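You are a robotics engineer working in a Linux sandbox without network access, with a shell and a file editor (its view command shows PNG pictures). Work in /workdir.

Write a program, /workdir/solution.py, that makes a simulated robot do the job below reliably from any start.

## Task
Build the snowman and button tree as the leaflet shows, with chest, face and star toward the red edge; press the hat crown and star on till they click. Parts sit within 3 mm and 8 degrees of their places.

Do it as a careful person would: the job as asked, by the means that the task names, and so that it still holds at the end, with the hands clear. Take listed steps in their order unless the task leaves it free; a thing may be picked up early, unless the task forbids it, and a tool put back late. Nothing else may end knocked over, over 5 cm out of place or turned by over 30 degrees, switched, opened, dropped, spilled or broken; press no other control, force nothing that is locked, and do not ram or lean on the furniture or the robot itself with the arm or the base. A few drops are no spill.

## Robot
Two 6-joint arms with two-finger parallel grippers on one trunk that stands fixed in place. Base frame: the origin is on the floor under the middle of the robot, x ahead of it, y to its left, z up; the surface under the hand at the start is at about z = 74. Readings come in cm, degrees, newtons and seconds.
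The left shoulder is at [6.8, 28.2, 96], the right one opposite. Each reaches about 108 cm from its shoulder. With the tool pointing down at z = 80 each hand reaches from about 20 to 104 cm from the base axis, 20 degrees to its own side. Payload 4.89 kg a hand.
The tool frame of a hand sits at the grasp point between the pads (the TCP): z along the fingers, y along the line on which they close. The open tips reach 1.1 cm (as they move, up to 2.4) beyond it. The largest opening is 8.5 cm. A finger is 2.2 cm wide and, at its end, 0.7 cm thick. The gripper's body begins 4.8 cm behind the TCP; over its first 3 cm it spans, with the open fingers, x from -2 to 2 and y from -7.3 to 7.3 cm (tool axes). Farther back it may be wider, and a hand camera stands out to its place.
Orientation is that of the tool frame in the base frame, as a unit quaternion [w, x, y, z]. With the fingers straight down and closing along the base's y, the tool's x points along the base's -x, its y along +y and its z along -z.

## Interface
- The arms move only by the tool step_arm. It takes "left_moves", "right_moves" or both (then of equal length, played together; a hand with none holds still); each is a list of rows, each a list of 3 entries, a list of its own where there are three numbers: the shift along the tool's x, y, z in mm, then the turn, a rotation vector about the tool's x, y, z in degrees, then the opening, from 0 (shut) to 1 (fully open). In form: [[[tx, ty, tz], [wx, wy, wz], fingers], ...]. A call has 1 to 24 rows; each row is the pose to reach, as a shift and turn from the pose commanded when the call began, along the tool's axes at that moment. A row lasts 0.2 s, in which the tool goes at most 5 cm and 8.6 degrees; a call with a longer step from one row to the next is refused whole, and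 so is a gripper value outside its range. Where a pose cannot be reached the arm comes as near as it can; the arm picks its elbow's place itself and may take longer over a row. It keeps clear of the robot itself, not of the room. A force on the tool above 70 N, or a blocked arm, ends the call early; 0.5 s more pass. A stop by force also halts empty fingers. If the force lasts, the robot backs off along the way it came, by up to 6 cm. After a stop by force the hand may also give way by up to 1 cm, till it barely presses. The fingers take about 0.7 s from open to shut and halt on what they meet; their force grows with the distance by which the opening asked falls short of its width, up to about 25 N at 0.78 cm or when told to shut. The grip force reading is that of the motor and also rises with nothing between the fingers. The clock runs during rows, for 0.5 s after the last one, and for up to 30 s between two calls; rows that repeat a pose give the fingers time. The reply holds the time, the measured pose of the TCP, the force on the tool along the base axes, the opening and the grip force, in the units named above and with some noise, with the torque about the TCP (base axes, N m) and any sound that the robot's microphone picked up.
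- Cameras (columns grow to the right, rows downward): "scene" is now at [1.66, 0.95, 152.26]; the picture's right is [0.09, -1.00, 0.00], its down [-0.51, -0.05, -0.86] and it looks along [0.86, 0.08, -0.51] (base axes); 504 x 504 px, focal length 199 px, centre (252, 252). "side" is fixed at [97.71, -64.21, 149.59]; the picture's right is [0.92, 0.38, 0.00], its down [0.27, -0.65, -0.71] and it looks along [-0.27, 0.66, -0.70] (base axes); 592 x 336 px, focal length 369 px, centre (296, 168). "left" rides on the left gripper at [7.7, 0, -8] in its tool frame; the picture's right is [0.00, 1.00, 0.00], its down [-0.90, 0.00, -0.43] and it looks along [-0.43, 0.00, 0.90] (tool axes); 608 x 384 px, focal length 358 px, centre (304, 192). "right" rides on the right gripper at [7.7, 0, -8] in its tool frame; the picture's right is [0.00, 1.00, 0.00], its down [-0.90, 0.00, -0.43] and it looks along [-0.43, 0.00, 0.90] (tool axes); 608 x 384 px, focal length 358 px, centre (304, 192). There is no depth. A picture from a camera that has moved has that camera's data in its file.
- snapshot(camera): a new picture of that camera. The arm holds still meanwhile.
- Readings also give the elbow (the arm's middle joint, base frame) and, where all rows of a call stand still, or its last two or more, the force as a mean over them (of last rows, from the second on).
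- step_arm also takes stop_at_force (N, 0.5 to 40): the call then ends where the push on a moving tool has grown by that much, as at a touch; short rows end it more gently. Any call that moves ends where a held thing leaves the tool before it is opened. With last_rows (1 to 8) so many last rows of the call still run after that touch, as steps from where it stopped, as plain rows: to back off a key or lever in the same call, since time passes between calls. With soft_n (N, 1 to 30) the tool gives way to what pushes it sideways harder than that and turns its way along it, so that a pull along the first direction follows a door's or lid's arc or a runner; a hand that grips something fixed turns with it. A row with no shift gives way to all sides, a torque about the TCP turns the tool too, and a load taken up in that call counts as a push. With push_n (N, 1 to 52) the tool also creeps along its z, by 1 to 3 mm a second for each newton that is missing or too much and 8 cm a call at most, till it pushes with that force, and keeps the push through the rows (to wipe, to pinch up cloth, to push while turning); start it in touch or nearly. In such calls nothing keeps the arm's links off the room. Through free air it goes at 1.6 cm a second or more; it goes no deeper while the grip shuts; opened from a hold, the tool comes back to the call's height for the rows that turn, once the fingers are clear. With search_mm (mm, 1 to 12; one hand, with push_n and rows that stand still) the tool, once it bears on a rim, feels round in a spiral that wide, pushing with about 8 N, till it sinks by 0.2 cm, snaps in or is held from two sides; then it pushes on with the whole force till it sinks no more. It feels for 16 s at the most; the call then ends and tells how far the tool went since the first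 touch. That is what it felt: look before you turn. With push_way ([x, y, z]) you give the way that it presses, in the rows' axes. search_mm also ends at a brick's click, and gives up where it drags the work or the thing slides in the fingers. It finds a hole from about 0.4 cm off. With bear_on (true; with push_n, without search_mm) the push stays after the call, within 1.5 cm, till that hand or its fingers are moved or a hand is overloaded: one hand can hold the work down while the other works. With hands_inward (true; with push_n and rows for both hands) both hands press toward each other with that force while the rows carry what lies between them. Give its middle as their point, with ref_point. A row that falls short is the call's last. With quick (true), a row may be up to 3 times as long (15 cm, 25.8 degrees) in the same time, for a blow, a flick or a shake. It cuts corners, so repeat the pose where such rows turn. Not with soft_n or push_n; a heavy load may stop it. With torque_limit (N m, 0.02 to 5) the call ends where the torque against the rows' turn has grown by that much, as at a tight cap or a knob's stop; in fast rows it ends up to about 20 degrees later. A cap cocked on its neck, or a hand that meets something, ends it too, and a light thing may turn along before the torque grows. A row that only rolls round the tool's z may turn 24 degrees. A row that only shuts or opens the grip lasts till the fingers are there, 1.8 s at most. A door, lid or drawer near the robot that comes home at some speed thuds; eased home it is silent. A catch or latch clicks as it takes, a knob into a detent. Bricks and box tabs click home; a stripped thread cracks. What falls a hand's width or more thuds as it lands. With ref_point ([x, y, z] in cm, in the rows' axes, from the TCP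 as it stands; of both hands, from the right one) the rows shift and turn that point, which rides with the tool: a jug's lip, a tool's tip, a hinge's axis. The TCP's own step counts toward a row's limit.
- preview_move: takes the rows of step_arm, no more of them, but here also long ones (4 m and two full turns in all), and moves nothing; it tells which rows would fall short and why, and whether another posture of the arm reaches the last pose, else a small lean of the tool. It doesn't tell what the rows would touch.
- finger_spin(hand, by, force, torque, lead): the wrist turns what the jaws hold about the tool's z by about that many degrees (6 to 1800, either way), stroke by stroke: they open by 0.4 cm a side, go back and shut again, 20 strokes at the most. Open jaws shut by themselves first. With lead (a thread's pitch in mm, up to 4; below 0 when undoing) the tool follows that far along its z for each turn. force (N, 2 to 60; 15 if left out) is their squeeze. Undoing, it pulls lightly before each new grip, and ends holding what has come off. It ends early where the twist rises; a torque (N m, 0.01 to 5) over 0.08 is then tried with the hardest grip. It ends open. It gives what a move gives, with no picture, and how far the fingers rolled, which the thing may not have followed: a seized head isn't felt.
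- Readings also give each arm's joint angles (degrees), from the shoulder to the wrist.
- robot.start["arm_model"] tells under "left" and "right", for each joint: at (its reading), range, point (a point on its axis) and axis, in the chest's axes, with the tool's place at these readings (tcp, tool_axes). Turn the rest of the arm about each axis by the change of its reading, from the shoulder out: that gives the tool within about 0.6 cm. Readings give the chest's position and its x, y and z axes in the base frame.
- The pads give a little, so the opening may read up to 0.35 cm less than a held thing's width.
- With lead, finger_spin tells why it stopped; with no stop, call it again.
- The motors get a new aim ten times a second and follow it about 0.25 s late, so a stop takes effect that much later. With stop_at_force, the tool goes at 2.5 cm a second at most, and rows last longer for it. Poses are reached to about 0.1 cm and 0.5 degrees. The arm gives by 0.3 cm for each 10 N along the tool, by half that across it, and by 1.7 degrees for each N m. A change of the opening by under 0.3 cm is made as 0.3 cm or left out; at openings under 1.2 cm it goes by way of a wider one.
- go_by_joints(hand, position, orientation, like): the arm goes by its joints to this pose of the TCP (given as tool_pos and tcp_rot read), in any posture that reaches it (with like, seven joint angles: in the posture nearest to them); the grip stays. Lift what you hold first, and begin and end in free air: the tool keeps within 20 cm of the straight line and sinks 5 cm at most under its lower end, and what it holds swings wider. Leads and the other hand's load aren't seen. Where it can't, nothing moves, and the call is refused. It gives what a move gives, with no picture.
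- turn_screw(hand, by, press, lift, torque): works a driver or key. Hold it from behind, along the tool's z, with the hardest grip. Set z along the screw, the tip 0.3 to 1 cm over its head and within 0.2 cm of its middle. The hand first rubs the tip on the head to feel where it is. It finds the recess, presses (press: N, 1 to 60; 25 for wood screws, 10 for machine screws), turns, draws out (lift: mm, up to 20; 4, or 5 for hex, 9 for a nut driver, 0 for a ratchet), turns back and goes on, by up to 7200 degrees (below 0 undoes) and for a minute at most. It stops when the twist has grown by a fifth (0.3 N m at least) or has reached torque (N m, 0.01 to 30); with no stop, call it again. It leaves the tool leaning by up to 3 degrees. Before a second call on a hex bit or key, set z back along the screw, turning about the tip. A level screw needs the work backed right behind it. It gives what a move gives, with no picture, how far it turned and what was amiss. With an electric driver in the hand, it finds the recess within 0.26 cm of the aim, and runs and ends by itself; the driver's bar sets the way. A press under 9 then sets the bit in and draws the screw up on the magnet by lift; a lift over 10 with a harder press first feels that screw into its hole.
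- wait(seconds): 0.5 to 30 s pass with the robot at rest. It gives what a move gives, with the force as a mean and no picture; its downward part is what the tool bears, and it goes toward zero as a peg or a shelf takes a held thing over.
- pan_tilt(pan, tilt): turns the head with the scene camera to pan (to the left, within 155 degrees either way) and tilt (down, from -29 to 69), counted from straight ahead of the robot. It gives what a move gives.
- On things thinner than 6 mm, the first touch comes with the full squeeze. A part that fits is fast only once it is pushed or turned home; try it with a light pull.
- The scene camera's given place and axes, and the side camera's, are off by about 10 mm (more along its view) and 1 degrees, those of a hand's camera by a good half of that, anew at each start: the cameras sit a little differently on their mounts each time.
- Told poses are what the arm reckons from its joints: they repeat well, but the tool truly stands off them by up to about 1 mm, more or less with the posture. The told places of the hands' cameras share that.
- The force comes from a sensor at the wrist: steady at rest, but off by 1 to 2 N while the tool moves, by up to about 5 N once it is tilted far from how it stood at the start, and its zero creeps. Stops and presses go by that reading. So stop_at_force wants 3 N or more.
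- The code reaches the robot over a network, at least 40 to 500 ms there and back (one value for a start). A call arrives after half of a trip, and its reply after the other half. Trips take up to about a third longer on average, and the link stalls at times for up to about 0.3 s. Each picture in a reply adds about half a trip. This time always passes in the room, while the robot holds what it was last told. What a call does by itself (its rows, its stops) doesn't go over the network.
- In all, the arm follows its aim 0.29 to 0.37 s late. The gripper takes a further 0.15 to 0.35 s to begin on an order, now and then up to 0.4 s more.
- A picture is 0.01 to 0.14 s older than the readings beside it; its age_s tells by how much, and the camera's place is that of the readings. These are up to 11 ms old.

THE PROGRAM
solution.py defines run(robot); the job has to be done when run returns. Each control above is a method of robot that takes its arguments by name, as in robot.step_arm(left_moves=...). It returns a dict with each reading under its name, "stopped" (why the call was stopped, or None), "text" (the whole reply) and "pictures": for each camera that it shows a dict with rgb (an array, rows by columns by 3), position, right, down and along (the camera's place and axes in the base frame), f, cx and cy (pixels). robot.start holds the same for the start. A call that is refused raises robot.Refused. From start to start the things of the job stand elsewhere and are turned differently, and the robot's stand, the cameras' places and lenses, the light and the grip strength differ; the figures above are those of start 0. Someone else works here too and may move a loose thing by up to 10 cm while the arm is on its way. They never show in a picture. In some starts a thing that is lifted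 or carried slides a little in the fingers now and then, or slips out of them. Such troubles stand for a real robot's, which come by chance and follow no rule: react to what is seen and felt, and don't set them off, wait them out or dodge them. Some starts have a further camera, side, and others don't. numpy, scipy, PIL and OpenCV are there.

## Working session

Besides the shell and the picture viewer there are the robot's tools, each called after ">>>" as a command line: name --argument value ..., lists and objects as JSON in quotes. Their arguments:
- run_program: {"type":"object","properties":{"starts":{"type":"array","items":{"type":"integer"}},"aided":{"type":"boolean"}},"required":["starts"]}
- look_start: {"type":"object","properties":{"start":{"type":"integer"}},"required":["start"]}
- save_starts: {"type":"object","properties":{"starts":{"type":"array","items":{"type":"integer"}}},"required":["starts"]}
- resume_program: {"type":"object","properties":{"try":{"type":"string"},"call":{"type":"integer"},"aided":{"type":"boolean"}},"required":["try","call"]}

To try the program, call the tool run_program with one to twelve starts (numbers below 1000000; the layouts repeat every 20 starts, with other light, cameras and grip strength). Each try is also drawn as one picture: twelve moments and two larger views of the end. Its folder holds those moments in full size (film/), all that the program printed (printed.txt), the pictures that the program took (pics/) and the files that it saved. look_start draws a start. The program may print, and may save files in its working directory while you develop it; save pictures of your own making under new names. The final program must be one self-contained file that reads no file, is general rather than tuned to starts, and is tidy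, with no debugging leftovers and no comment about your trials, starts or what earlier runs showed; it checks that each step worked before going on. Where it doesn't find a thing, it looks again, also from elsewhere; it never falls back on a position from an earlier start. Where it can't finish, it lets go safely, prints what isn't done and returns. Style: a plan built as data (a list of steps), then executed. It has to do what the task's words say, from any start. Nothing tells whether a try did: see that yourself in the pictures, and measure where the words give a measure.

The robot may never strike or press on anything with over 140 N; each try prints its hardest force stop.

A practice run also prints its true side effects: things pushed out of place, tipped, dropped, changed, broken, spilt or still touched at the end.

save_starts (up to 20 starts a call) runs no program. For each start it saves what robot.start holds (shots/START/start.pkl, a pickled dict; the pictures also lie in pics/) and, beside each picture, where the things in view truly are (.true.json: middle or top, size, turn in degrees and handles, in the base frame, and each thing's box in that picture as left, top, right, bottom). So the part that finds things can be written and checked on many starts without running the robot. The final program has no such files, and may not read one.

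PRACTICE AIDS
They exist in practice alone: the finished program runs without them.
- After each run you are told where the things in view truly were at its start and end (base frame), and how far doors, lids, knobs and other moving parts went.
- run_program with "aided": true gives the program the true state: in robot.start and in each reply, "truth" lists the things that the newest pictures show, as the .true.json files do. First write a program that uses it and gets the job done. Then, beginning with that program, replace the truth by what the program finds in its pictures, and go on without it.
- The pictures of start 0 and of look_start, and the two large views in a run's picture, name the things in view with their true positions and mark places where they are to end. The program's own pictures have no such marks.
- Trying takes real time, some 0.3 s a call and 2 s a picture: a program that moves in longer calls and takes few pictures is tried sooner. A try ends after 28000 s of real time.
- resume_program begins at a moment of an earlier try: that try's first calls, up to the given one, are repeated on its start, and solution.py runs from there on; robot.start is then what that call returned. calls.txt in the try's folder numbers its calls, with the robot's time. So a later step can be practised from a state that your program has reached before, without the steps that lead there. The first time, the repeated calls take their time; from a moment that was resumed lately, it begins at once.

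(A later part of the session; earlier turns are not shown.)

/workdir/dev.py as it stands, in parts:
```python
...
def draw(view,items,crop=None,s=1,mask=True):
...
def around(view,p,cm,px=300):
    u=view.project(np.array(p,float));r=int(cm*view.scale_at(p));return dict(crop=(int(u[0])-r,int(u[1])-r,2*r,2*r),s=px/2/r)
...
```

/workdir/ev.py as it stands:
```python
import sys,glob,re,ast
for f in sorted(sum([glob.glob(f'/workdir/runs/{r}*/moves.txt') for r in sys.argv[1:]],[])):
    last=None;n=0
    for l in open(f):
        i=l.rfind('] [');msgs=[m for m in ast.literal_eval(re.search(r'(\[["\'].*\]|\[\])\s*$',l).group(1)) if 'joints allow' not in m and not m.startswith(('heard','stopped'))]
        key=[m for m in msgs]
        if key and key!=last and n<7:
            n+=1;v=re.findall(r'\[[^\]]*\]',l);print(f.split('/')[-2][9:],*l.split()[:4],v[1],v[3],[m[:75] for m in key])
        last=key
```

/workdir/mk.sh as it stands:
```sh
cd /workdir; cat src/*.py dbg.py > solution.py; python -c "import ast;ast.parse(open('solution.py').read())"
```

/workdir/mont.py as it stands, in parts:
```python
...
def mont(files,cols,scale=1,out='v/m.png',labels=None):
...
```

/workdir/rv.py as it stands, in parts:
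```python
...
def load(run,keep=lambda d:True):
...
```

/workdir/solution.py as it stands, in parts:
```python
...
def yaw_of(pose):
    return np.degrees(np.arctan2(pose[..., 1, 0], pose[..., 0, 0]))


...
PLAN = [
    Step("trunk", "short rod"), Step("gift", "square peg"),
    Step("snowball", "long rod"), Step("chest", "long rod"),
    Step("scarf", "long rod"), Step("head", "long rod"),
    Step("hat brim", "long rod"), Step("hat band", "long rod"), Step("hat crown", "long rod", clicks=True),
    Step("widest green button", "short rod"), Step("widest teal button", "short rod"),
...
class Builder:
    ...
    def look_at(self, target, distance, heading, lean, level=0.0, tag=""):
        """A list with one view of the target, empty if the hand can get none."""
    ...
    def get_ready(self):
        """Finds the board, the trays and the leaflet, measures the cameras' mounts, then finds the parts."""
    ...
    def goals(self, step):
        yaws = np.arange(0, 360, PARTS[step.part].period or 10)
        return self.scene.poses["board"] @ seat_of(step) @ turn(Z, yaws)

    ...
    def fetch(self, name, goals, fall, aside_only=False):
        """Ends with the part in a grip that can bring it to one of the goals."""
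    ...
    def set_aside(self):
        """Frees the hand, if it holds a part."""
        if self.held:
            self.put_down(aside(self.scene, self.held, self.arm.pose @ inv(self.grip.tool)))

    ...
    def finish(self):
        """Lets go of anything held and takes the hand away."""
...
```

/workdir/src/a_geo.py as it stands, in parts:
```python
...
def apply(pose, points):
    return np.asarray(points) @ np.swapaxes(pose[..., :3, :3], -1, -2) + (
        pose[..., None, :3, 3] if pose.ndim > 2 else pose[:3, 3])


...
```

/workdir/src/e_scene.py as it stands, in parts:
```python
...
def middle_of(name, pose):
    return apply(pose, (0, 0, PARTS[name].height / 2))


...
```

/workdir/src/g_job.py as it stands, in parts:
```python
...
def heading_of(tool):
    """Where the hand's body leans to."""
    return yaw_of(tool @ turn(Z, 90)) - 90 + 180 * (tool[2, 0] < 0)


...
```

>>> run_program --starts '[900,902,903,906,908,910,912,913,915,917,918,919]'

```text
start 900: the program ran to its end; ended at 787 s after 357 calls; force stops 0; side effects: none; picture: runs/027_start900/film.png
truly, at the start (base frame, cm): snow board middle [82.3, -0.4, 82.6], turned -176.0 degrees; large snowball middle [74.5, 29.8, 76.7], turned -90.0 degrees; snowman chest middle [83.7, 29.8, 76.3], turned -90.0 degrees; scarf ring middle [65.3, 38.3, 75.0], turned -90.0 degrees; snowman head middle [64.6, 21.3, 76.0], turned -90.0 degrees; hat brim middle [74.5, 21.3, 74.9], turned -90.0 degrees; hat band middle [85.3, 37.7, 74.9], turned -47.0 degrees; tree trunk middle [74.5, -15.7, 75.6], turned -90.0 degrees; widest green tree button middle [74.5, -24.2, 75.0], turned -90.0 degrees; widest teal tree button middle [65.3, -15.7, 75.0], turned -90.0 degrees; large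 green tree button middle [84.2, -28.1, 75.0], turned -119.0 degrees; large teal tree button middle [65.3, -32.7, 75.0], turned -90.0 degrees; medium green tree button middle [90.9, -18.1, 74.5], turned -116.0 degrees; medium teal tree button middle [74.5, -32.7, 75.0], turned -90.0 degrees; small green tree button middle [65.3, -24.2, 75.0], turned -90.0 degrees; small teal tree button middle [85.9, 18.5, 75.0], turned 20.0 degrees
truly, at the end (base frame, cm): snow board middle [82.3, -0.4, 82.6], turned -176.0 degrees; large snowball middle [88.0, -1.2, 78.2], turned -69.0 degrees; snowman chest middle [87.9, -1.2, 82.2], turned -175.0 degrees; scarf ring middle [87.9, -1.3, 84.6], turned -156.0 degrees; snowman head middle [87.9, -0.7, 86.6], turned -176.0 degrees; hat brim middle [88.0, -1.3, 88.5], turned -76.0 degrees; hat band middle [88.0, -1.3, 89.4], turned -72.0 degrees; tree trunk middle [76.8, -2.1, 77.1], turned -88.0 degrees; widest green tree button middle [76.8, -2.0, 78.7], turned -66.0 degrees; widest teal tree button middle [76.8, -2.0, 79.8], turned -76.0 degrees; large green tree button middle [76.8, -2.1, 80.9], turned -86.0 degrees; large teal tree button middle [76.8, -2.1, 82.0], turned -47.0 degrees; medium green tree button middle [76.8, -2.0, 83.1], turned -111.0 degrees; medium teal tree button middle [76.8, -2.1, 84.2], turned -67.0 degrees; small green tree button middle [76.8, -2.1, 85.3], turned -47.0 degrees; small teal tree button middle [76.8, -2.1, 86.4], turned -5.0 degrees
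The snowman and the tree are built. (t 779.2 call 355)

start 902: the program ran to its end; ended at 772 s after 367 calls; force stops 0; side effects: none; picture: runs/027_start902/film.png
truly, at the start (base frame, cm): snow board middle [75.8, -3.5, 82.6], turned -97.0 degrees; large snowball middle [69.9, 23.7, 76.7], turned -91.0 degrees; snowman chest middle [79.1, 23.5, 76.3], turned -91.0 degrees; scarf ring middle [60.9, 32.3, 75.0], turned -91.0 degrees; snowman head middle [60.0, 15.3, 76.0], turned -91.0 degrees; hat brim middle [69.8, 15.2, 74.9], turned -91.0 degrees; hat band middle [79.3, 32.0, 74.9], turned -91.0 degrees; tree trunk middle [68.8, -21.7, 75.6], turned -88.0 degrees; widest green tree button middle [69.0, -30.2, 75.0], turned -88.0 degrees; widest teal tree button middle [59.6, -22.0, 75.0], turned -88.0 degrees; large green tree button middle [86.6, -39.5, 74.5], turned -97.0 degrees; large teal tree button middle [60.1, -39.0, 75.0], turned -88.0 degrees; medium green tree button middle [89.7, -14.3, 74.5], turned -40.0 degrees; medium teal tree button middle [69.3, -38.7, 75.0], turned -88.0 degrees; small green tree button middle [59.9, -30.5, 75.0], turned -88.0 degrees; small teal tree button middle [82.7, 15.8, 75.0], turned 121.0 degrees
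truly, at the end (base frame, cm): snow board middle [75.9, -3.5, 82.6], turned -97.0 degrees; large snowball middle [77.7, 1.9, 78.2], turned -106.0 degrees; snowman chest middle [77.6, 1.9, 82.2], turned -96.0 degrees; scarf ring middle [77.7, 1.8, 84.6], turned -147.0 degrees; snowman head middle [77.0, 2.0, 86.6], turned -99.0 degrees; hat brim middle [77.7, 1.9, 88.5], turned -106.0 degrees; hat band middle [77.7, 1.9, 89.4], turned -128.0 degrees; tree trunk middle [76.4, -9.2, 77.1], turned -79.0 degrees; widest green tree button middle [76.4, -9.2, 78.7], turned -71.0 degrees; widest teal tree button middle [76.3, -9.3, 79.8], turned -95.0 degrees; large green tree button middle [76.4, -9.3, 80.9], turned -63.0 degrees; large teal tree button middle [76.4, -9.3, 82.0], turned -75.0 degrees; medium green tree button middle [76.4, -9.2, 83.1], turned -18.0 degrees; medium teal tree button middle [76.4, -9.2, 84.2], turned -71.0 degrees; small green tree button middle [76.4, -9.2, 85.3], turned -95.0 degrees; small teal tree button middle [76.3, -9.2, 86.4], turned 104.0 degrees
trunk: the trunk is no longer under the fingers; trying again (t 114.9 call 50)
The snowman and the tree are built. (t 768.0 call 366)

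start 903: the program ran to its end; ended at 796 s after 384 calls; force stops 0; side effects: none; picture: runs/027_start903/film.png
truly, at the start (base frame, cm): snow board middle [73.9, 2.5, 82.6], turned 133.0 degrees; large snowball middle [74.2, 31.0, 76.7], turned -90.0 degrees; snowman chest middle [83.4, 31.0, 76.3], turned -90.0 degrees; scarf ring middle [65.0, 39.5, 75.0], turned -90.0 degrees; snowman head middle [64.3, 22.5, 76.0], turned -90.0 degrees; hat brim middle [74.1, 22.5, 74.9], turned -90.0 degrees; hat band middle [83.4, 39.5, 74.9], turned -90.0 degrees; tree trunk middle [73.2, -18.8, 75.6], turned -98.0 degrees; widest green tree button middle [72.0, -27.2, 75.0], turned -98.0 degrees; widest teal tree button middle [64.0, -17.6, 75.0], turned -98.0 degrees; large green tree button middle [102.7, -22.3, 74.5], turned -46.0 degrees; large teal tree button middle [61.8, -34.4, 75.0], turned -98.0 degrees; medium green tree button middle [94.7, -9.1, 74.5], turned 176.0 degrees; medium teal tree button middle [70.9, -35.7, 75.0], turned -98.0 degrees; small green tree button middle [62.9, -26.0, 75.0], turned -98.0 degrees; small teal tree button middle [88.8, 14.8, 74.5], turned 113.0 degrees
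truly, at the end (base frame, cm): snow board middle [73.9, 2.8, 82.6], turned 132.0 degrees; large snowball middle [76.8, -2.2, 78.2], turned -83.0 degrees; snowman chest middle [76.7, -2.1, 82.2], turned 131.0 degrees; scarf ring middle [76.8, -2.1, 84.6], turned -167.0 degrees; snowman head middle [77.2, -1.7, 86.6], turned 132.0 degrees; hat brim middle [76.7, -2.2, 88.5], turned -127.0 degrees; hat band middle [76.7, -2.1, 89.4], turned -147.0 degrees; tree trunk middle [69.3, 6.2, 77.1], turned -66.0 degrees; widest green tree button middle [69.3, 6.2, 78.7], turned -66.0 degrees; widest teal tree button middle [69.2, 6.2, 79.8], turned -75.0 degrees; large green tree button middle [69.2, 6.2, 80.9], turned -64.0 degrees; large teal tree button middle [69.3, 6.2, 82.0], turned -55.0 degrees; medium green tree button middle [69.2, 6.2, 83.1], turned 167.0 degrees; medium teal tree button middle [69.3, 6.2, 84.2], turned -56.0 degrees; small green tree button middle [69.3, 6.2, 85.3], turned -56.0 degrees; small teal tree button middle [69.2, 6.2, 86.4], turned 76.0 degrees
gift: the gift is no longer under the fingers; trying again (t 148.0 call 67)
The snowman and the tree are built. (t 791.1 call 383)

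start 906: the program ran to its end; ended at 699 s after 354 calls; force stops 0; side effects: none; picture: runs/027_start906/film.png
truly, at the start (base frame, cm): snow board middle [59.5, 3.4, 82.6], turned 63.0 degrees; large snowball middle [59.5, 29.8, 76.7], turned -90.0 degrees; snowman chest middle [68.7, 29.8, 76.3], turned -90.0 degrees; scarf ring middle [50.3, 38.3, 75.0], turned -90.0 degrees; snowman head middle [49.7, 21.3, 76.0], turned -90.0 degrees; hat brim middle [59.5, 21.3, 74.9], turned -90.0 degrees; hat band middle [69.8, 39.6, 74.9], turned 40.0 degrees; tree trunk middle [59.2, -16.3, 75.6], turned -92.0 degrees; widest green tree button middle [59.0, -24.8, 75.0], turned -92.0 degrees; widest teal tree button middle [50.0, -16.0, 75.0], turned -92.0 degrees; large green tree button middle [76.2, -16.7, 74.5], turned -81.0 degrees; large teal tree button middle [49.5, -33.0, 75.0], turned -92.0 degrees; medium green tree button middle [68.1, -25.1, 75.0], turned -92.0 degrees; medium teal tree button middle [58.7, -33.3, 75.0], turned -92.0 degrees; small green tree button middle [49.8, -24.5, 75.0], turned -92.0 degrees; small teal tree button middle [72.4, 19.4, 75.0], turned -161.0 degrees
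truly, at the end (base frame, cm): snow board middle [59.5, 3.3, 82.6], turned 63.0 degrees; large snowball middle [56.0, -1.1, 78.2], turned -116.0 degrees; snowman chest middle [55.9, -1.1, 82.2], turned 62.0 degrees; scarf ring middle [55.9, -1.2, 84.6], turned -138.0 degrees; snowman head middle [56.5, -1.4, 86.6], turned 62.0 degrees; hat brim middle [55.9, -1.1, 88.5], turned -108.0 degrees; hat band middle [55.9, -1.2, 89.4], turned -27.0 degrees; tree trunk middle [61.1, 8.8, 77.1], turned -58.0 degrees; widest green tree button middle [61.1, 8.7, 78.7], turned -60.0 degrees; widest teal tree button middle [61.0, 8.8, 79.8], turned -59.0 degrees; large green tree button middle [61.0, 8.8, 80.9], turned -62.0 degrees; large teal tree button middle [61.1, 8.8, 82.0], turned -47.0 degrees; medium green tree button middle [61.1, 8.7, 83.1], turned -79.0 degrees; medium teal tree button middle [61.1, 8.8, 84.2], turned -38.0 degrees; small green tree button middle [61.1, 8.8, 85.3], turned -39.0 degrees; small teal tree button middle [61.1, 8.8, 86.4], turned -178.0 degrees
The snowman and the tree are built. (t 694.9 call 353)

start 908: the program ran to its end; ended at 735 s after 346 calls; force stops 0; side effects: none; picture: runs/027_start908/film.png
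truly, at the start (base frame, cm): snow board middle [53.1, -0.9, 82.6], turned 177.0 degrees; large snowball middle [54.0, 23.4, 76.7], turned -83.0 degrees; snowman chest middle [64.2, 21.2, 76.3], turned -1.0 degrees; scarf ring middle [43.9, 30.7, 75.0], turned -83.0 degrees; snowman head middle [45.3, 13.7, 76.0], turned -83.0 degrees; hat brim middle [55.1, 15.0, 74.9], turned -83.0 degrees; hat band middle [63.8, 31.5, 74.9], turned 103.0 degrees; tree trunk middle [54.5, -20.7, 75.6], turned -90.0 degrees; widest green tree button middle [54.5, -29.2, 75.0], turned -90.0 degrees; widest teal tree button middle [45.3, -20.7, 75.0], turned -90.0 degrees; large green tree button middle [64.5, -26.3, 75.0], turned 26.0 degrees; large teal tree button middle [45.3, -37.7, 75.0], turned -90.0 degrees; medium green tree button middle [75.8, -20.5, 74.5], turned -11.0 degrees; medium teal tree button middle [54.5, -37.7, 75.0], turned -90.0 degrees; small green tree button middle [45.3, -29.2, 75.0], turned -90.0 degrees; small teal tree button middle [64.9, 14.5, 75.0], turned 88.0 degrees
truly, at the end (base frame, cm): snow board middle [53.3, -1.0, 82.6], turned 179.0 degrees; large snowball middle [58.9, -2.3, 78.2], turned -93.0 degrees; snowman chest middle [58.9, -2.3, 82.2], turned 180.0 degrees; scarf ring middle [59.0, -2.3, 84.6], turned -123.0 degrees; snowman head middle [58.9, -1.7, 86.6], turned 178.0 degrees; hat brim middle [58.9, -2.3, 88.5], turned -105.0 degrees; hat band middle [59.0, -2.3, 89.4], turned 52.0 degrees; tree trunk middle [47.8, -2.0, 77.1], turned -52.0 degrees; widest green tree button middle [47.7, -2.0, 78.7], turned -100.0 degrees; widest teal tree button middle [47.8, -2.1, 79.8], turned -72.0 degrees; large green tree button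 middle [47.8, -2.0, 80.9], turned 34.0 degrees; large teal tree button middle [47.8, -2.1, 82.0], turned -82.0 degrees; medium green tree button middle [47.8, -2.2, 83.1], turned -31.0 degrees; medium teal tree button middle [47.7, -2.2, 84.2], turned -89.0 degrees; small green tree button middle [47.7, -2.2, 85.3], turned -62.0 degrees; small teal tree button middle [47.8, -2.1, 86.4], turned 48.0 degrees
The snowman and the tree are built. (t 731.6 call 345)

start 910: the program ran to its end; ended at 768 s after 381 calls; force stops 0; side effects: none; picture: runs/027_start910/film.png
truly, at the start (base frame, cm): snow board middle [78.7, 2.2, 82.6], turned 0.0 degrees; large snowball middle [72.6, 31.0, 76.7], turned -98.0 degrees; snowman chest middle [84.1, 31.2, 76.3], turned -141.0 degrees; scarf ring middle [64.8, 40.7, 75.0], turned -98.0 degrees; snowman head middle [61.6, 24.0, 76.0], turned -98.0 degrees; hat brim middle [71.4, 22.6, 74.9], turned -98.0 degrees; hat band middle [83.6, 39.1, 74.9], turned -83.0 degrees; tree trunk middle [71.4, -14.1, 75.6], turned -78.0 degrees; widest green tree button middle [73.2, -22.4, 75.0], turned -78.0 degrees; widest teal tree button middle [62.4, -16.0, 75.0], turned -78.0 degrees; large green tree button middle [83.4, -18.4, 75.0], turned 16.0 degrees; large teal tree button middle [66.0, -32.6, 75.0], turned -78.0 degrees; medium green tree button middle [83.5, -26.4, 75.0], turned -85.0 degrees; medium teal tree button middle [74.9, -30.7, 75.0], turned -78.0 degrees; small green tree button middle [64.2, -24.3, 75.0], turned -78.0 degrees; small teal tree button middle [83.8, 19.1, 75.0], turned -98.0 degrees
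truly, at the end (base frame, cm): snow board middle [78.8, 2.2, 82.6], turned 2.0 degrees; large snowball middle [73.3, 3.2, 78.2], turned -116.0 degrees; snowman chest middle [73.3, 3.2, 82.2], turned 1.0 degrees; scarf ring middle [73.3, 3.3, 84.6], turned -167.0 degrees; snowman head middle [73.2, 2.7, 86.6], turned 1.0 degrees; hat brim middle [73.2, 3.3, 88.5], turned -107.0 degrees; hat band middle [73.2, 3.3, 89.4], turned -132.0 degrees; tree trunk middle [84.4, 3.6, 77.1], turned -97.0 degrees; widest green tree button middle [84.4, 3.6, 78.7], turned -87.0 degrees; widest teal tree button middle [84.4, 3.6, 79.8], turned -106.0 degrees; large green tree button middle [84.4, 3.6, 80.9], turned 18.0 degrees; large teal tree button middle [84.4, 3.5, 82.0], turned -86.0 degrees; medium green tree button middle [84.4, 3.6, 83.1], turned -83.0 degrees; medium teal tree button middle [84.5, 3.6, 84.2], turned -86.0 degrees; small green tree button middle [84.5, 3.6, 85.3], turned -106.0 degrees; small teal tree button middle [84.4, 3.6, 86.4], turned -96.0 degrees
The snowman and the tree are built. (t 762.6 call 380)

start 912: the program ran to its end; ended at 673 s after 348 calls; force stops 0; side effects: none; picture: runs/027_start912/film.png
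truly, at the start (base frame, cm): snow board middle [56.4, -2.2, 82.6], turned 5.0 degrees; large snowball middle [53.7, 24.7, 76.7], turned -93.0 degrees; snowman chest middle [62.9, 24.3, 76.3], turned -93.0 degrees; scarf ring middle [44.9, 33.6, 75.0], turned -93.0 degrees; snowman head middle [43.5, 16.6, 76.0], turned -93.0 degrees; hat brim middle [53.4, 16.2, 74.9], turned -93.0 degrees; hat band middle [63.3, 32.8, 74.9], turned -93.0 degrees; tree trunk middle [53.8, -19.9, 75.6], turned -99.0 degrees; widest green tree button middle [52.5, -28.3, 75.0], turned -99.0 degrees; widest teal tree button middle [44.7, -18.5, 75.0], turned -99.0 degrees; large green tree button middle [73.4, -14.6, 74.5], turned -135.0 degrees; large teal tree button middle [42.0, -35.3, 75.0], turned -99.0 degrees; medium green tree button middle [72.9, -24.6, 74.5], turned -171.0 degrees; medium teal tree button middle [51.1, -36.7, 75.0], turned -99.0 degrees; small green tree button middle [43.4, -26.9, 75.0], turned -99.0 degrees; small teal tree button middle [64.9, 12.6, 75.0], turned -120.0 degrees
truly, at the end (base frame, cm): snow board middle [56.1, -1.9, 82.6], turned 7.0 degrees; large snowball middle [50.5, -1.5, 78.2], turned -94.0 degrees; snowman chest middle [50.5, -1.4, 82.2], turned 7.0 degrees; scarf ring middle [50.4, -1.3, 84.6], turned -146.0 degrees; snowman head middle [50.5, -2.0, 86.6], turned 7.0 degrees; hat brim middle [50.4, -1.4, 88.5], turned -106.0 degrees; hat band middle [50.4, -1.4, 89.4], turned -85.0 degrees; tree trunk middle [61.5, 0.0, 77.1], turned -83.0 degrees; widest green tree button middle [61.5, -0.1, 78.7], turned -82.0 degrees; widest teal tree button middle [61.5, -0.1, 79.8], turned -102.0 degrees; large green tree button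 middle [61.5, -0.1, 80.9], turned -118.0 degrees; large teal tree button middle [61.5, -0.1, 82.0], turned -102.0 degrees; medium green tree button middle [61.5, -0.1, 83.1], turned -154.0 degrees; medium teal tree button middle [61.5, -0.1, 84.2], turned -92.0 degrees; small green tree button middle [61.5, -0.1, 85.3], turned -112.0 degrees; small teal tree button middle [61.5, -0.1, 86.4], turned -133.0 degrees
The snowman and the tree are built. (t 670.2 call 347)

start 913: the program ran to its end; ended at 693 s after 344 calls; force stops 0; side effects: none; picture: runs/027_start913/film.png
truly, at the start (base frame, cm): snow board middle [68.4, 7.0, 82.6], turned 25.0 degrees; large snowball middle [69.5, 34.8, 76.7], turned -90.0 degrees; snowman chest middle [78.7, 34.7, 76.3], turned -90.0 degrees; scarf ring middle [60.4, 43.3, 75.0], turned -90.0 degrees; snowman head middle [59.6, 26.3, 76.0], turned -90.0 degrees; hat brim middle [69.5, 26.3, 74.9], turned -90.0 degrees; hat band middle [78.8, 43.2, 74.9], turned -90.0 degrees; tree trunk middle [67.7, -13.8, 75.6], turned -91.0 degrees; widest green tree button middle [67.5, -22.3, 75.0], turned -91.0 degrees; widest teal tree button middle [58.5, -13.6, 75.0], turned -91.0 degrees; large green tree button middle [86.3, -16.1, 74.5], turned -8.0 degrees; large teal tree button middle [58.2, -30.6, 75.0], turned -91.0 degrees; medium green tree button middle [86.2, -8.4, 74.5], turned -122.0 degrees; medium teal tree button middle [67.4, -30.8, 75.0], turned -91.0 degrees; small green tree button middle [58.3, -22.1, 75.0], turned -91.0 degrees; small teal tree button middle [78.0, 27.6, 75.0], turned -148.0 degrees
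truly, at the end (base frame, cm): snow board middle [68.5, 7.0, 82.6], turned 24.0 degrees; large snowball middle [62.9, 5.8, 78.2], turned -92.0 degrees; snowman chest middle [62.9, 5.7, 82.2], turned 24.0 degrees; scarf ring middle [62.9, 5.8, 84.6], turned -95.0 degrees; snowman head middle [63.2, 5.1, 86.6], turned 24.0 degrees; hat brim middle [62.9, 5.7, 88.5], turned -106.0 degrees; hat band middle [62.9, 5.8, 89.4], turned -75.0 degrees; tree trunk middle [73.0, 10.3, 77.1], turned -56.0 degrees; widest green tree button middle [73.1, 10.4, 78.7], turned -97.0 degrees; widest teal tree button middle [73.1, 10.3, 79.8], turned -118.0 degrees; large green tree button middle [73.1, 10.3, 80.9], turned 28.0 degrees; large teal tree button middle [73.1, 10.3, 82.0], turned -86.0 degrees; medium green tree button middle [73.1, 10.3, 83.1], turned -108.0 degrees; medium teal tree button middle [73.1, 10.3, 84.2], turned -77.0 degrees; small green tree button middle [73.1, 10.3, 85.3], turned -120.0 degrees; small teal tree button middle [73.0, 10.3, 86.4], turned -163.0 degrees
The snowman and the tree are built. (t 689.3 call 343)

start 915: the program ran to its end; ended at 684 s after 345 calls; force stops 0; side effects: none; picture: runs/027_start915/film.png
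truly, at the start (base frame, cm): snow board middle [76.9, -1.5, 82.6], turned -74.0 degrees; large snowball middle [74.5, 26.4, 76.7], turned -93.0 degrees; snowman chest middle [83.7, 25.9, 76.3], turned -93.0 degrees; scarf ring middle [65.8, 35.4, 75.0], turned -93.0 degrees; snowman head middle [64.2, 18.5, 76.0], turned -93.0 degrees; hat brim middle [74.1, 17.9, 74.9], turned -93.0 degrees; hat band middle [84.2, 34.4, 74.9], turned -93.0 degrees; tree trunk middle [74.5, -20.7, 75.6], turned -90.0 degrees; widest green tree button middle [74.5, -29.2, 75.0], turned -90.0 degrees; widest teal tree button middle [65.3, -20.7, 75.0], turned -90.0 degrees; large green tree button middle [91.6, -32.8, 74.5], turned 169.0 degrees; large teal tree button middle [65.3, -37.7, 75.0], turned -90.0 degrees; medium green tree button middle [93.7, -15.4, 74.5], turned -81.0 degrees; medium teal tree button middle [74.5, -37.7, 75.0], turned -90.0 degrees; small green tree button middle [65.3, -29.2, 75.0], turned -90.0 degrees; small teal tree button middle [86.5, 17.4, 75.0], turned 105.0 degrees
truly, at the end (base frame, cm): snow board middle [77.1, -1.6, 82.6], turned -74.0 degrees; large snowball middle [76.7, 4.1, 78.2], turned -104.0 degrees; snowman chest middle [76.7, 4.0, 82.2], turned -73.0 degrees; scarf ring middle [76.7, 4.0, 84.6], turned -147.0 degrees; snowman head middle [76.0, 3.8, 86.6], turned -73.0 degrees; hat brim middle [76.7, 4.0, 88.5], turned -117.0 degrees; hat band middle [76.7, 4.1, 89.4], turned -99.0 degrees; tree trunk middle [79.9, -6.7, 77.1], turned -96.0 degrees; widest green tree button middle [79.8, -6.7, 78.7], turned -83.0 degrees; widest teal tree button middle [79.7, -6.6, 79.8], turned -114.0 degrees; large green tree button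 middle [79.9, -6.6, 80.9], turned -165.0 degrees; large teal tree button middle [79.8, -6.7, 82.0], turned -74.0 degrees; medium green tree button middle [79.9, -6.7, 83.1], turned -53.0 degrees; medium teal tree button middle [79.8, -6.6, 84.2], turned -83.0 degrees; small green tree button middle [79.9, -6.6, 85.3], turned -102.0 degrees; small teal tree button middle [79.8, -6.7, 86.4], turned 93.0 degrees
The snowman and the tree are built. (t 679.4 call 344)

start 917: the program ran to its end; ended at 846 s after 367 calls; force stops 0; side effects: none; picture: runs/027_start917/film.png
truly, at the start (base frame, cm): snow board middle [67.6, 2.4, 82.6], turned 1.0 degrees; large snowball middle [64.6, 30.6, 76.7], turned -93.0 degrees; snowman chest middle [75.1, 27.4, 76.3], turned -1.0 degrees; scarf ring middle [55.8, 39.5, 75.0], turned -93.0 degrees; snowman head middle [54.3, 22.6, 76.0], turned -93.0 degrees; hat brim middle [64.2, 22.1, 74.9], turned -93.0 degrees; hat band middle [76.6, 35.8, 74.9], turned 74.0 degrees; tree trunk middle [61.8, -16.9, 75.6], turned -84.0 degrees; widest green tree button middle [62.6, -25.4, 75.0], turned -84.0 degrees; widest teal tree button middle [52.6, -17.8, 75.0], turned -84.0 degrees; large green tree button middle [73.0, -18.0, 75.0], turned -44.0 degrees; large teal tree button middle [54.3, -34.7, 75.0], turned -84.0 degrees; medium green tree button middle [88.7, -11.7, 74.5], turned 125.0 degrees; medium teal tree button middle [63.5, -33.8, 75.0], turned -84.0 degrees; small green tree button middle [53.5, -26.3, 75.0], turned -84.0 degrees; small teal tree button middle [73.3, 21.7, 75.0], turned -93.0 degrees
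truly, at the end (base frame, cm): snow board middle [67.8, 2.3, 82.6], turned 2.0 degrees; large snowball middle [62.3, 3.3, 78.2], turned -90.0 degrees; snowman chest middle [62.2, 3.3, 82.2], turned 1.0 degrees; scarf ring middle [62.2, 3.3, 84.6], turned -135.0 degrees; snowman head middle [62.3, 2.6, 86.6], turned 2.0 degrees; hat brim middle [62.3, 3.3, 88.5], turned -109.0 degrees; hat band middle [62.2, 3.3, 89.4], turned 21.0 degrees; tree trunk middle [73.4, 3.7, 77.1], turned -64.0 degrees; widest green tree button middle [73.4, 3.8, 78.7], turned -92.0 degrees; widest teal tree button middle [73.4, 3.8, 79.8], turned -113.0 degrees; large green tree button middle [73.4, 3.8, 80.9], turned -33.0 degrees; large teal tree button middle [73.4, 3.7, 82.0], turned -74.0 degrees; medium green tree button middle [73.4, 3.7, 83.1], turned 156.0 degrees; medium teal tree button middle [73.4, 3.7, 84.2], turned -92.0 degrees; small green tree button middle [73.3, 3.7, 85.3], turned -112.0 degrees; small teal tree button middle [73.4, 3.7, 86.4], turned -112.0 degrees
The snowman and the tree are built. (t 839.0 call 366)

start 918: the program ran to its end; ended at 820 s after 358 calls; force stops 0; side effects: none; picture: runs/027_start918/film.png
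truly, at the start (base frame, cm): snow board middle [64.8, -0.8, 82.6], turned -141.0 degrees; large snowball middle [64.6, 26.1, 76.7], turned -95.0 degrees; snowman chest middle [73.8, 25.4, 76.3], turned -95.0 degrees; scarf ring middle [56.1, 35.3, 75.0], turned -95.0 degrees; snowman head middle [54.1, 18.5, 76.0], turned -95.0 degrees; hat brim middle [63.9, 17.7, 74.9], turned -95.0 degrees; hat band middle [74.5, 33.8, 74.9], turned -95.0 degrees; tree trunk middle [63.7, -21.4, 75.6], turned -91.0 degrees; widest green tree button middle [63.6, -29.9, 75.0], turned -91.0 degrees; widest teal tree button middle [54.5, -21.3, 75.0], turned -91.0 degrees; large green tree button middle [82.4, -15.0, 74.5], turned -148.0 degrees; large teal tree button middle [54.3, -38.3, 75.0], turned -91.0 degrees; medium green tree button middle [75.9, -32.4, 75.0], turned -149.0 degrees; medium teal tree button middle [63.5, -38.4, 75.0], turned -91.0 degrees; small green tree button middle [54.4, -29.8, 75.0], turned -91.0 degrees; small teal tree button middle [73.1, 16.9, 75.0], turned -95.0 degrees
truly, at the end (base frame, cm): snow board middle [64.9, -0.8, 82.6], turned -140.0 degrees; large snowball middle [69.9, 2.0, 78.2], turned -106.0 degrees; snowman chest middle [69.9, 2.0, 82.2], turned -140.0 degrees; scarf ring middle [69.9, 2.0, 84.6], turned -136.0 degrees; snowman head middle [69.5, 2.5, 86.6], turned -140.0 degrees; hat brim middle [69.9, 2.0, 88.5], turned -115.0 degrees; hat band middle [69.9, 2.0, 89.4], turned -124.0 degrees; tree trunk middle [61.3, -5.2, 77.1], turned -61.0 degrees; widest green tree button middle [61.4, -5.2, 78.7], turned -60.0 degrees; widest teal tree button middle [61.4, -5.2, 79.8], turned -82.0 degrees; large green tree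 button middle [61.4, -5.2, 80.9], turned -108.0 degrees; large teal tree button middle [61.4, -5.2, 82.0], turned -72.0 degrees; medium green tree button middle [61.4, -5.3, 83.1], turned -99.0 degrees; medium teal tree button middle [61.5, -5.2, 84.2], turned -51.0 degrees; small green tree button middle [61.4, -5.2, 85.3], turned -70.0 degrees; small teal tree button middle [61.4, -5.2, 86.4], turned -114.0 degrees
The snowman and the tree are built. (t 816.0 call 357)

start 919: the program ran to its end; ended at 688 s after 355 calls; force stops 0; side effects: none; picture: runs/027_start919/film.png
truly, at the start (base frame, cm): snow board middle [72.6, -1.0, 82.6], turned -9.0 degrees; large snowball middle [69.5, 24.8, 76.7], turned -90.0 degrees; snowman chest middle [78.7, 24.8, 76.3], turned -90.0 degrees; scarf ring middle [60.3, 33.3, 75.0], turned -90.0 degrees; snowman head middle [59.6, 16.3, 76.0], turned -90.0 degrees; hat brim middle [69.5, 16.3, 74.9], turned -90.0 degrees; hat band middle [78.7, 33.3, 74.9], turned -90.0 degrees; tree trunk middle [68.6, -23.9, 75.6], turned -94.0 degrees; widest green tree button middle [67.9, -32.3, 75.0], turned -94.0 degrees; widest teal tree button middle [59.4, -23.2, 75.0], turned -94.0 degrees; large green tree button middle [77.8, -24.6, 75.0], turned -94.0 degrees; large teal tree button middle [58.1, -40.1, 75.0], turned -94.0 degrees; medium green tree button middle [86.4, -31.6, 74.5], turned -37.0 degrees; medium teal tree button middle [67.3, -40.8, 75.0], turned -94.0 degrees; small green tree button middle [58.8, -31.6, 75.0], turned -94.0 degrees; small teal tree button middle [77.8, 15.0, 75.0], turned 87.0 degrees
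truly, at the end (base frame, cm): snow board middle [72.3, -0.8, 82.6], turned -8.0 degrees; large snowball middle [66.9, 1.0, 78.2], turned -122.0 degrees; snowman chest middle [66.9, 1.0, 82.2], turned -8.0 degrees; scarf ring middle [66.9, 1.1, 84.6], turned -160.0 degrees; snowman head middle [66.9, 0.4, 86.6], turned -8.0 degrees; hat brim middle [67.0, 1.1, 88.5], turned -98.0 degrees; hat band middle [66.9, 1.0, 89.4], turned -122.0 degrees; tree trunk middle [78.0, -0.5, 77.1], turned -102.0 degrees; widest green tree button middle [78.0, -0.4, 78.7], turned -92.0 degrees; widest teal tree button middle [78.0, -0.4, 79.8], turned -123.0 degrees; large green tree button middle [78.1, -0.5, 80.9], turned -112.0 degrees; large teal tree button middle [78.0, -0.4, 82.0], turned -112.0 degrees; medium green tree button middle [78.1, -0.5, 83.1], turned -5.0 degrees; medium teal tree button middle [78.0, -0.5, 84.2], turned -72.0 degrees; small green tree button middle [78.0, -0.5, 85.3], turned -112.0 degrees; small teal tree button middle [78.0, -0.5, 86.4], turned 88.0 degrees
The snowman and the tree are built. (t 682.3 call 354)
```

```bash
cd /workdir; python st.py 027 | cut -c1-260; python ev.py 027; grep -h "verify \(star\|hat crown\|gift\)" runs/027_*/dbg.txt | awk '{$1="";print}' | sort | cut -c1-90; grep -c "heard: snap" runs/027_*/dbg.txt; cat > q4.py <<'E'
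from rv import *
ims=[];lab=[]
for r in sorted(glob.glob(f'runs/{sys.argv[1]}_start*')):
    r=r.split('/')[1]
    d=load(r,lambda d:d['tag']=='after star')[-1]
    v=d['view'];c=apply(d['scene'].poses['board'],(0,0,9))
    ims.append(draw(v,[],mask=False));lab.append(r)
mont(ims,4,.62,'v/a.png',lab)
E
python q4.py 027
```

```text
start900 hatcro:ver0.84z0.43
start902 tru:pre0.33 <trunk: the trunk is no longer under the fingers> che:tip1.0(-0.08,0.03) hatbri:tip1.0(-0.09,0.02) hatban:tip1.0(-0.09,0.04)
start903 gif:pre0.13 <gift: the gift is no longer under the fingers> unm:make room [((5.641595652434067), 'snowball'), ((16.2638369118758), 'ch sno:ver0.56z0.09 che:side-2.1,1.8 hatbri:side1.4,1.9 medgre:side-1.5,2.3 smagre:side-3.2,1.3 sta:catch0.7/1.4
start906 che:tip0.0(0.0,0.0) hea:hand0.64/0.64 x0.08/0.08 t1.45 widgre:tip0.0(0.0,0.0) widtea:hand0.67/0.66 x0.22/0.22 t0.0 widtea:tip0.0(0.0,0.0) widtea:side2.2,-3.6 lartea:tip0.0(0.0,0.0) medgre:tip0.0(0.0,0.0) medtea:tip0.0(0.0,0.0) medtea:side2.5,-1.3 smag
start908 tru:catch11.9/12.4 sno:side1.9,-1.3 che:tip0.0(0.0,0.0) smatea:tip0.0(0.0,0.0) smatea:side1.1,2.4
start910 gif:catch0.9/1.3 che:tip0.0(0.0,0.0) lartea:ver0.89z-0.47
start912 che:tip0.0(0.0,0.0) sca:tip0.0(0.0,0.0) hatcro:tip0.0(0.0,0.0) lartea:side2.0,2.4 medtea:side1.1,2.8
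start913 sno:ver0.57z0.08 hatcro:side-1.2,-2.7 sta:tip0.0(0.0,0.0)
start915 gif:hand0.69/0.68 x-0.0/0.0 t0.0 gif:catch0.9/1.3 hatcro:side-2.5,-2.2
start917 hatban:catch1.8/2.2 hatcro:catch0.7/1.3 sta:hand0.54/0.54 x0.2/0.2 t0.0 sta:catch0.6/1.4 sta:catch0.6/1.4 sta:catch0.6/1.4 sta:ver0.88z0.43
start918 medgre:catch5.2/5.8 sta:ver0.83z0.47
start919 gif:hand0.65/0.64 x-0.04/-0.04 t0.0 gif:hand0.59/0.61 x-0.0/-0.0 t0.0 sno:tip0.9(-0.0,0.12) sca:side-2.1,1.0 hatban:tip0.55(-0.02,0.11) hatcro:side-1.8,2.0 medtea:sight0.72 smatea:sight0.72 sta:side-0.8,-2.9
 gift 0.85 95 [ 0.01 -0.01 0.08 0. 0. -0.44]
 gift 0.86 91 [-0.04 -0.02 -0.07 0. 0. -0.56]
 gift 0.9 92 [-0.02 -0.03 -0.16 0. 0. 0.03]
 gift 0.91 93 [ 0.04 -0.01 -0.03 0. 0. 0.18]
 gift 0.91 94 [-0.04 -0.01 0.03 0. 0. 0.76]
 gift 0.92 92 [ 0.04 -0.03 0.07 0. 0. 0.31]
 gift 0.92 93 [-0.03 0.02 0.15 0. 0. 0.77]
 gift 0.93 89 [ 0.06 -0.02 -0.06 0. 0. -0.37]
 gift 0.93 92 [0.03 0.03 0.01 0. 0. 0.05]
 gift 0.93 93 [ 0.04 -0.03 0.01 0. 0. 0.1 ]
 gift 0.93 97 [0.04 0.01 0.15 0. 0. 0.42]
 gift 0.94 95 [ 0.02 -0.02 -0.04 0. 0. -0.19]
 hat crown 0.84 42 [-0.03 0.03 0.43 0. 0. -0. ]
 hat crown 0.89 46 [ 0.02 -0.01 0.23 0. 0. -0. ]
 hat crown 0.9 44 [-0.01 -0.02 0.17 0. 0. -0. ]
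 hat crown 0.93 43 [ 0.02 -0.01 -0.09 0. 0. -0. ]
 hat crown 0.95 43 [ 0. -0. 0.03 0. 0. -0. ]
 hat crown 0.95 44 [0.04 0.01 0.2 0. 0. 0. ]
 hat crown 0.96 42 [-0.01 -0.01 0.17 0. 0. 0. ]
 hat crown 0.98 43 [ 0. -0.01 0.14 0. 0. -0. ]
 hat crown 0.98 44 [ 0.05 0.04 0.08 0. 0. -0. ]
 hat crown 0.99 45 [-0.06 -0.01 0.1 0. 0. -0. ]
 hat crown 0.99 46 [-0.05 -0.05 0.1 0. 0. -0. ]
 hat crown 1.0 43 [-0. -0.02 0.08 0. 0. 0. ]
 star 0.63 39 [ 0.01 0.01 0.2 0. 0. -1.69]
 star 0.77 36 [ 0.01 -0.08 -0.07 0. 0. -1.45]
 star 0.83 33 [ 0.02 -0.03 0.47 0. 0. -1.37]
 star 0.88 33 [ 0.03 -0. 0.43 0. 0. -0.17]
 star 0.88 35 [-0. -0.06 -0.03 0. 0. 1.22]
 star 0.91 40 [ 0.01 -0.02 -0.27 0. 0. -0.89]
 star 0.93 34 [-0.01 -0.06 0.13 0. 0. 0.77]
 star 0.93 41 [-0.01 -0.03 0.15 0. 0. -0.13]
 star 0.94 35 [ 0.01 0.02 0.12 0. 0. -0.3 ]
 star 0.95 33 [0.01 0. 0.08 0. 0. 0.08]
 star 0.96 42 [ 0.03 -0.04 -0.04 0. 0. -0.09]
 star 0.96 44 [-0. -0.03 0.17 0. 0. 1.25]
runs/027_start900/dbg.txt:2
runs/027_start902/dbg.txt:2
runs/027_start903/dbg.txt:2
runs/027_start906/dbg.txt:2
runs/027_start908/dbg.txt:2
runs/027_start910/dbg.txt:2
runs/027_start912/dbg.txt:2
runs/027_start913/dbg.txt:2
runs/027_start915/dbg.txt:2
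runs/027_start917/dbg.txt:2
runs/027_start918/dbg.txt:2
runs/027_start919/dbg.txt:2
```

View /workdir/v/a.png

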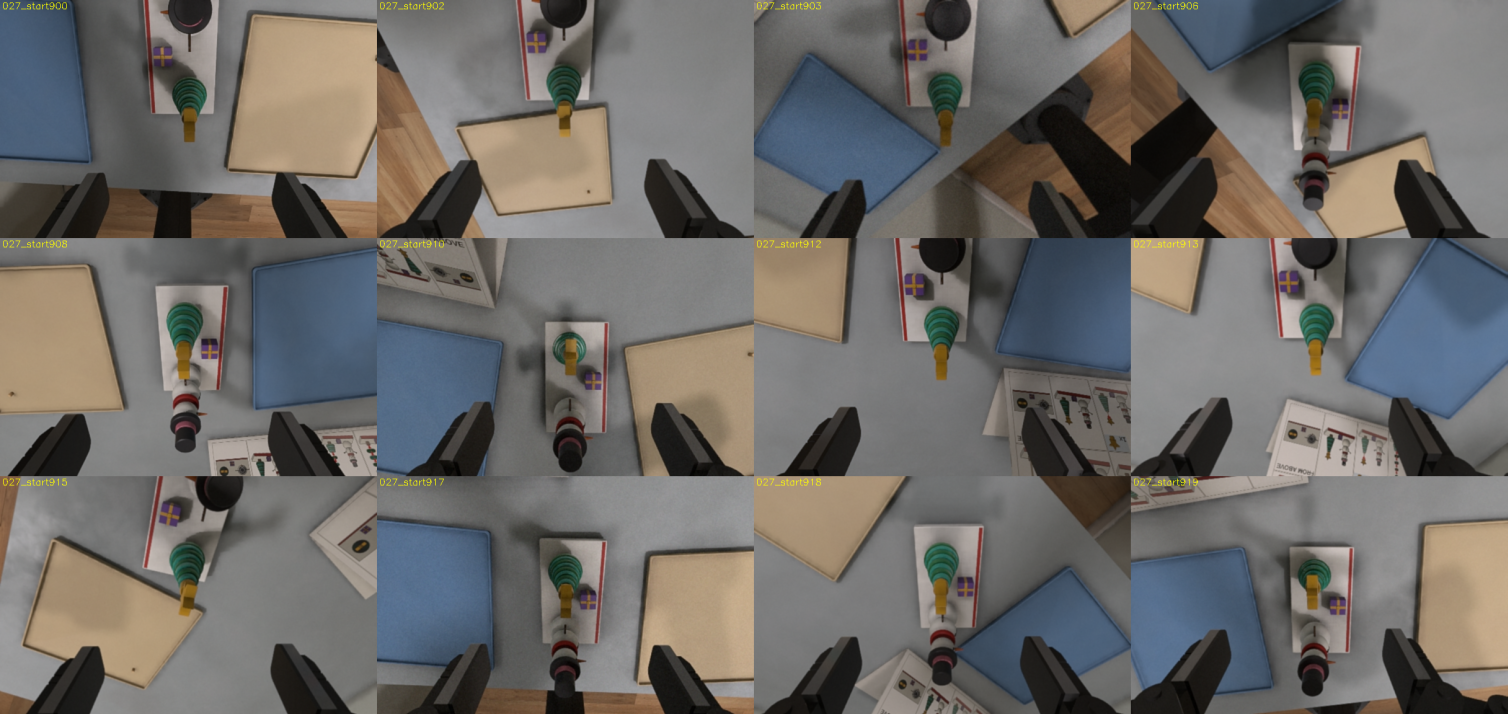

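```bash
cd /workdir; cat > q5.py <<'E'
from rv import *
ims=[];lab=[]
for r in sorted(glob.glob(f'runs/027_start*')):
    r=r.split('/')[1]
    L=load(r,lambda d:d['tag'] in('look star',))
    for d in L[:1]+L[-1:]:
        if 'star' not in d['scene'].poses: continue
        v=d['view'];c=middle_of('star',d['scene'].poses['star'])
        ims.append(draw(v,[],mask=False,**around(v,c,3.6,230)));lab.append(r[-3:])
mont(ims,6,1,'v/a.png',lab)
E
python q5.py; python - <<'E'
import json,glob
for f in sorted(glob.glob('/workdir/shots/*/pics/*.true.json'))[:60]:
    d=json.load(open(f))
    for t in (d if isinstance(d,list) else d.get('things',[])):
        if 'star' in t.get('name',''): print(f,t);break
E
```

```text
(no output)
```

View /workdir/v/a.png

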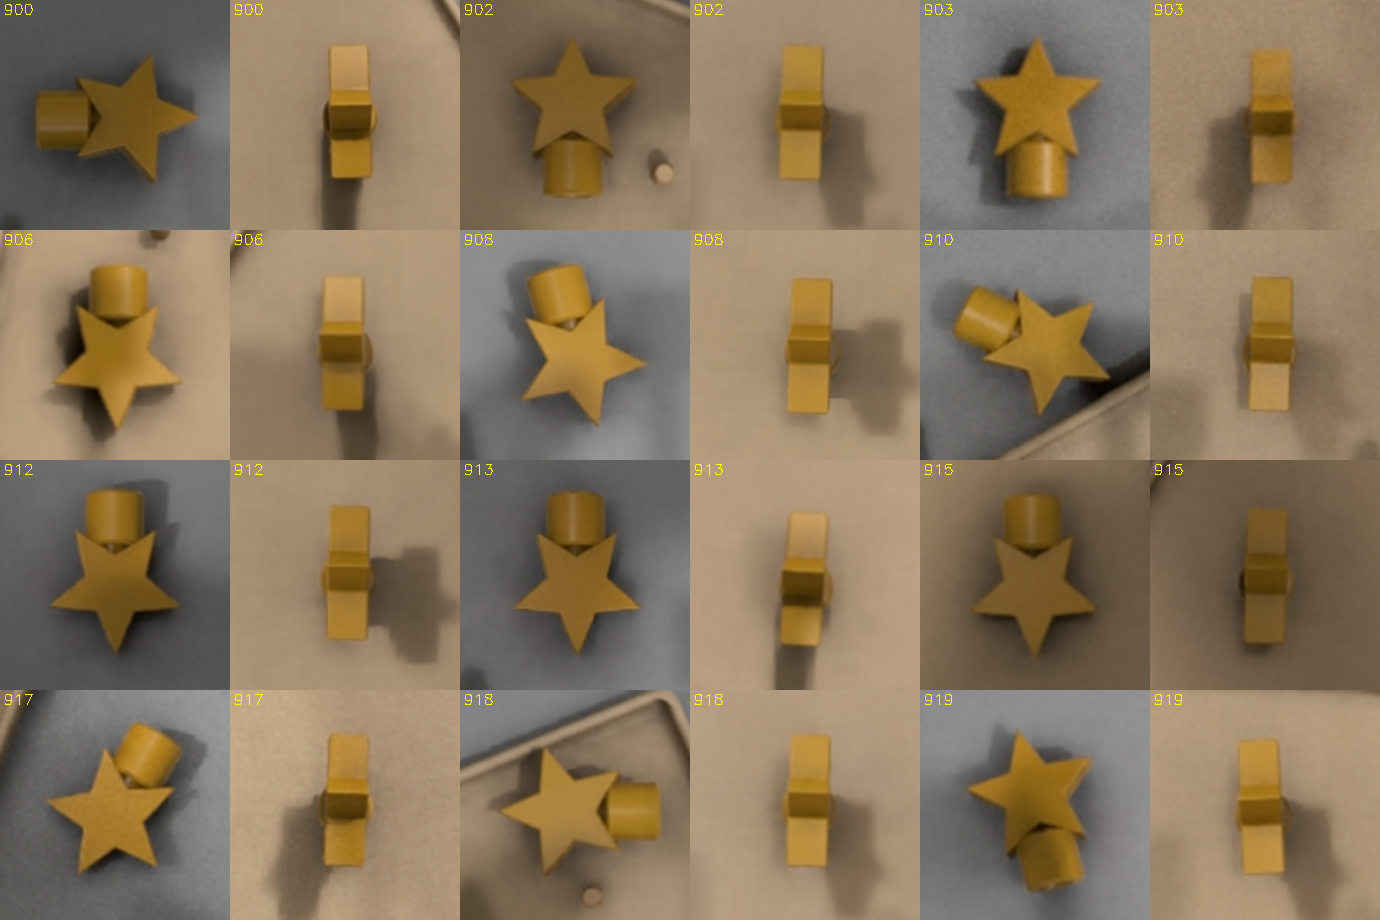

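```bash
cd /workdir; cp solution.py sol_027.py; cat > x_star.py <<'E'

def run(robot):
    b=Builder(robot);b.get_ready();b.patience=24;st=PLAN[-1]
    b.fetch('star',b.goals(st),0);b.set_aside()
    p=b.scene.poses['star']
    for h in (90,-90):
        b.look_at(middle_of('star',p),18,yaw_of(p)+h,-20,tag='face')
    b.finish()
E
cat src/*.py x_star.py dbg.py > solution.py
```

```text
(no output)
```

>>> run_program --starts '[913]'

```text
start 913: the program ran to its end; ended at 195 s after 76 calls; force stops 0; side effects: none; picture: runs/028_start913/film.png
truly, at the start (base frame, cm): snow board middle [68.4, 7.0, 82.6], turned 25.0 degrees; large snowball middle [69.5, 34.8, 76.7], turned -90.0 degrees; snowman chest middle [78.7, 34.7, 76.3], turned -90.0 degrees; scarf ring middle [60.4, 43.3, 75.0], turned -90.0 degrees; snowman head middle [59.6, 26.3, 76.0], turned -90.0 degrees; hat brim middle [69.5, 26.3, 74.9], turned -90.0 degrees; hat band middle [78.8, 43.2, 74.9], turned -90.0 degrees; tree trunk middle [67.7, -13.8, 75.6], turned -91.0 degrees; widest green tree button middle [67.5, -22.3, 75.0], turned -91.0 degrees; widest teal tree button middle [58.5, -13.6, 75.0], turned -91.0 degrees; large green tree button middle [86.3, -16.1, 74.5], turned -8.0 degrees; large teal tree button middle [58.2, -30.6, 75.0], turned -91.0 degrees; medium green tree button middle [86.2, -8.4, 74.5], turned -122.0 degrees; medium teal tree button middle [67.4, -30.8, 75.0], turned -91.0 degrees; small green tree button middle [58.3, -22.1, 75.0], turned -91.0 degrees; small teal tree button middle [78.0, 27.6, 75.0], turned -148.0 degrees
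truly, at the end (base frame, cm): snow board middle [68.4, 7.0, 82.6], turned 25.0 degrees; large snowball middle [69.5, 34.8, 76.7], turned -90.0 degrees; snowman chest middle [78.7, 34.7, 76.3], turned -90.0 degrees; scarf ring middle [60.4, 43.3, 75.0], turned -90.0 degrees; snowman head middle [59.6, 26.3, 76.0], turned -90.0 degrees; hat brim middle [69.5, 26.3, 74.9], turned -90.0 degrees; hat band middle [78.8, 43.2, 74.9], turned -90.0 degrees; tree trunk middle [67.7, -13.8, 75.6], turned -91.0 degrees; widest green tree button middle [67.5, -22.3, 75.0], turned -91.0 degrees; widest teal tree button middle [58.5, -13.6, 75.0], turned -91.0 degrees; large green tree button middle [86.3, -16.1, 74.5], turned -8.0 degrees; large teal tree button middle [58.2, -30.6, 75.0], turned -91.0 degrees; medium green tree button middle [86.2, -8.4, 74.5], turned -122.0 degrees; medium teal tree button middle [67.4, -30.8, 75.0], turned -91.0 degrees; small green tree button middle [58.3, -22.1, 75.0], turned -91.0 degrees; small teal tree button middle [78.0, 27.6, 75.0], turned -148.0 degrees
```

```bash
cd /workdir; sh mk.sh; cat > q5.py <<'E'
from rv import *
ims=[];lab=[]
for d in load('028_start913',lambda d:d['tag']=='face'):
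    v=d['view'];c=middle_of('star',d['scene'].poses['star'])
    ims.append(draw(v,[],mask=False,**around(v,c,4,460)));lab.append(str(round(heading_of(v.tool))))
mont(ims,2,1,'v/a.png',lab)
E
python q5.py
```

```text
(no output)
```

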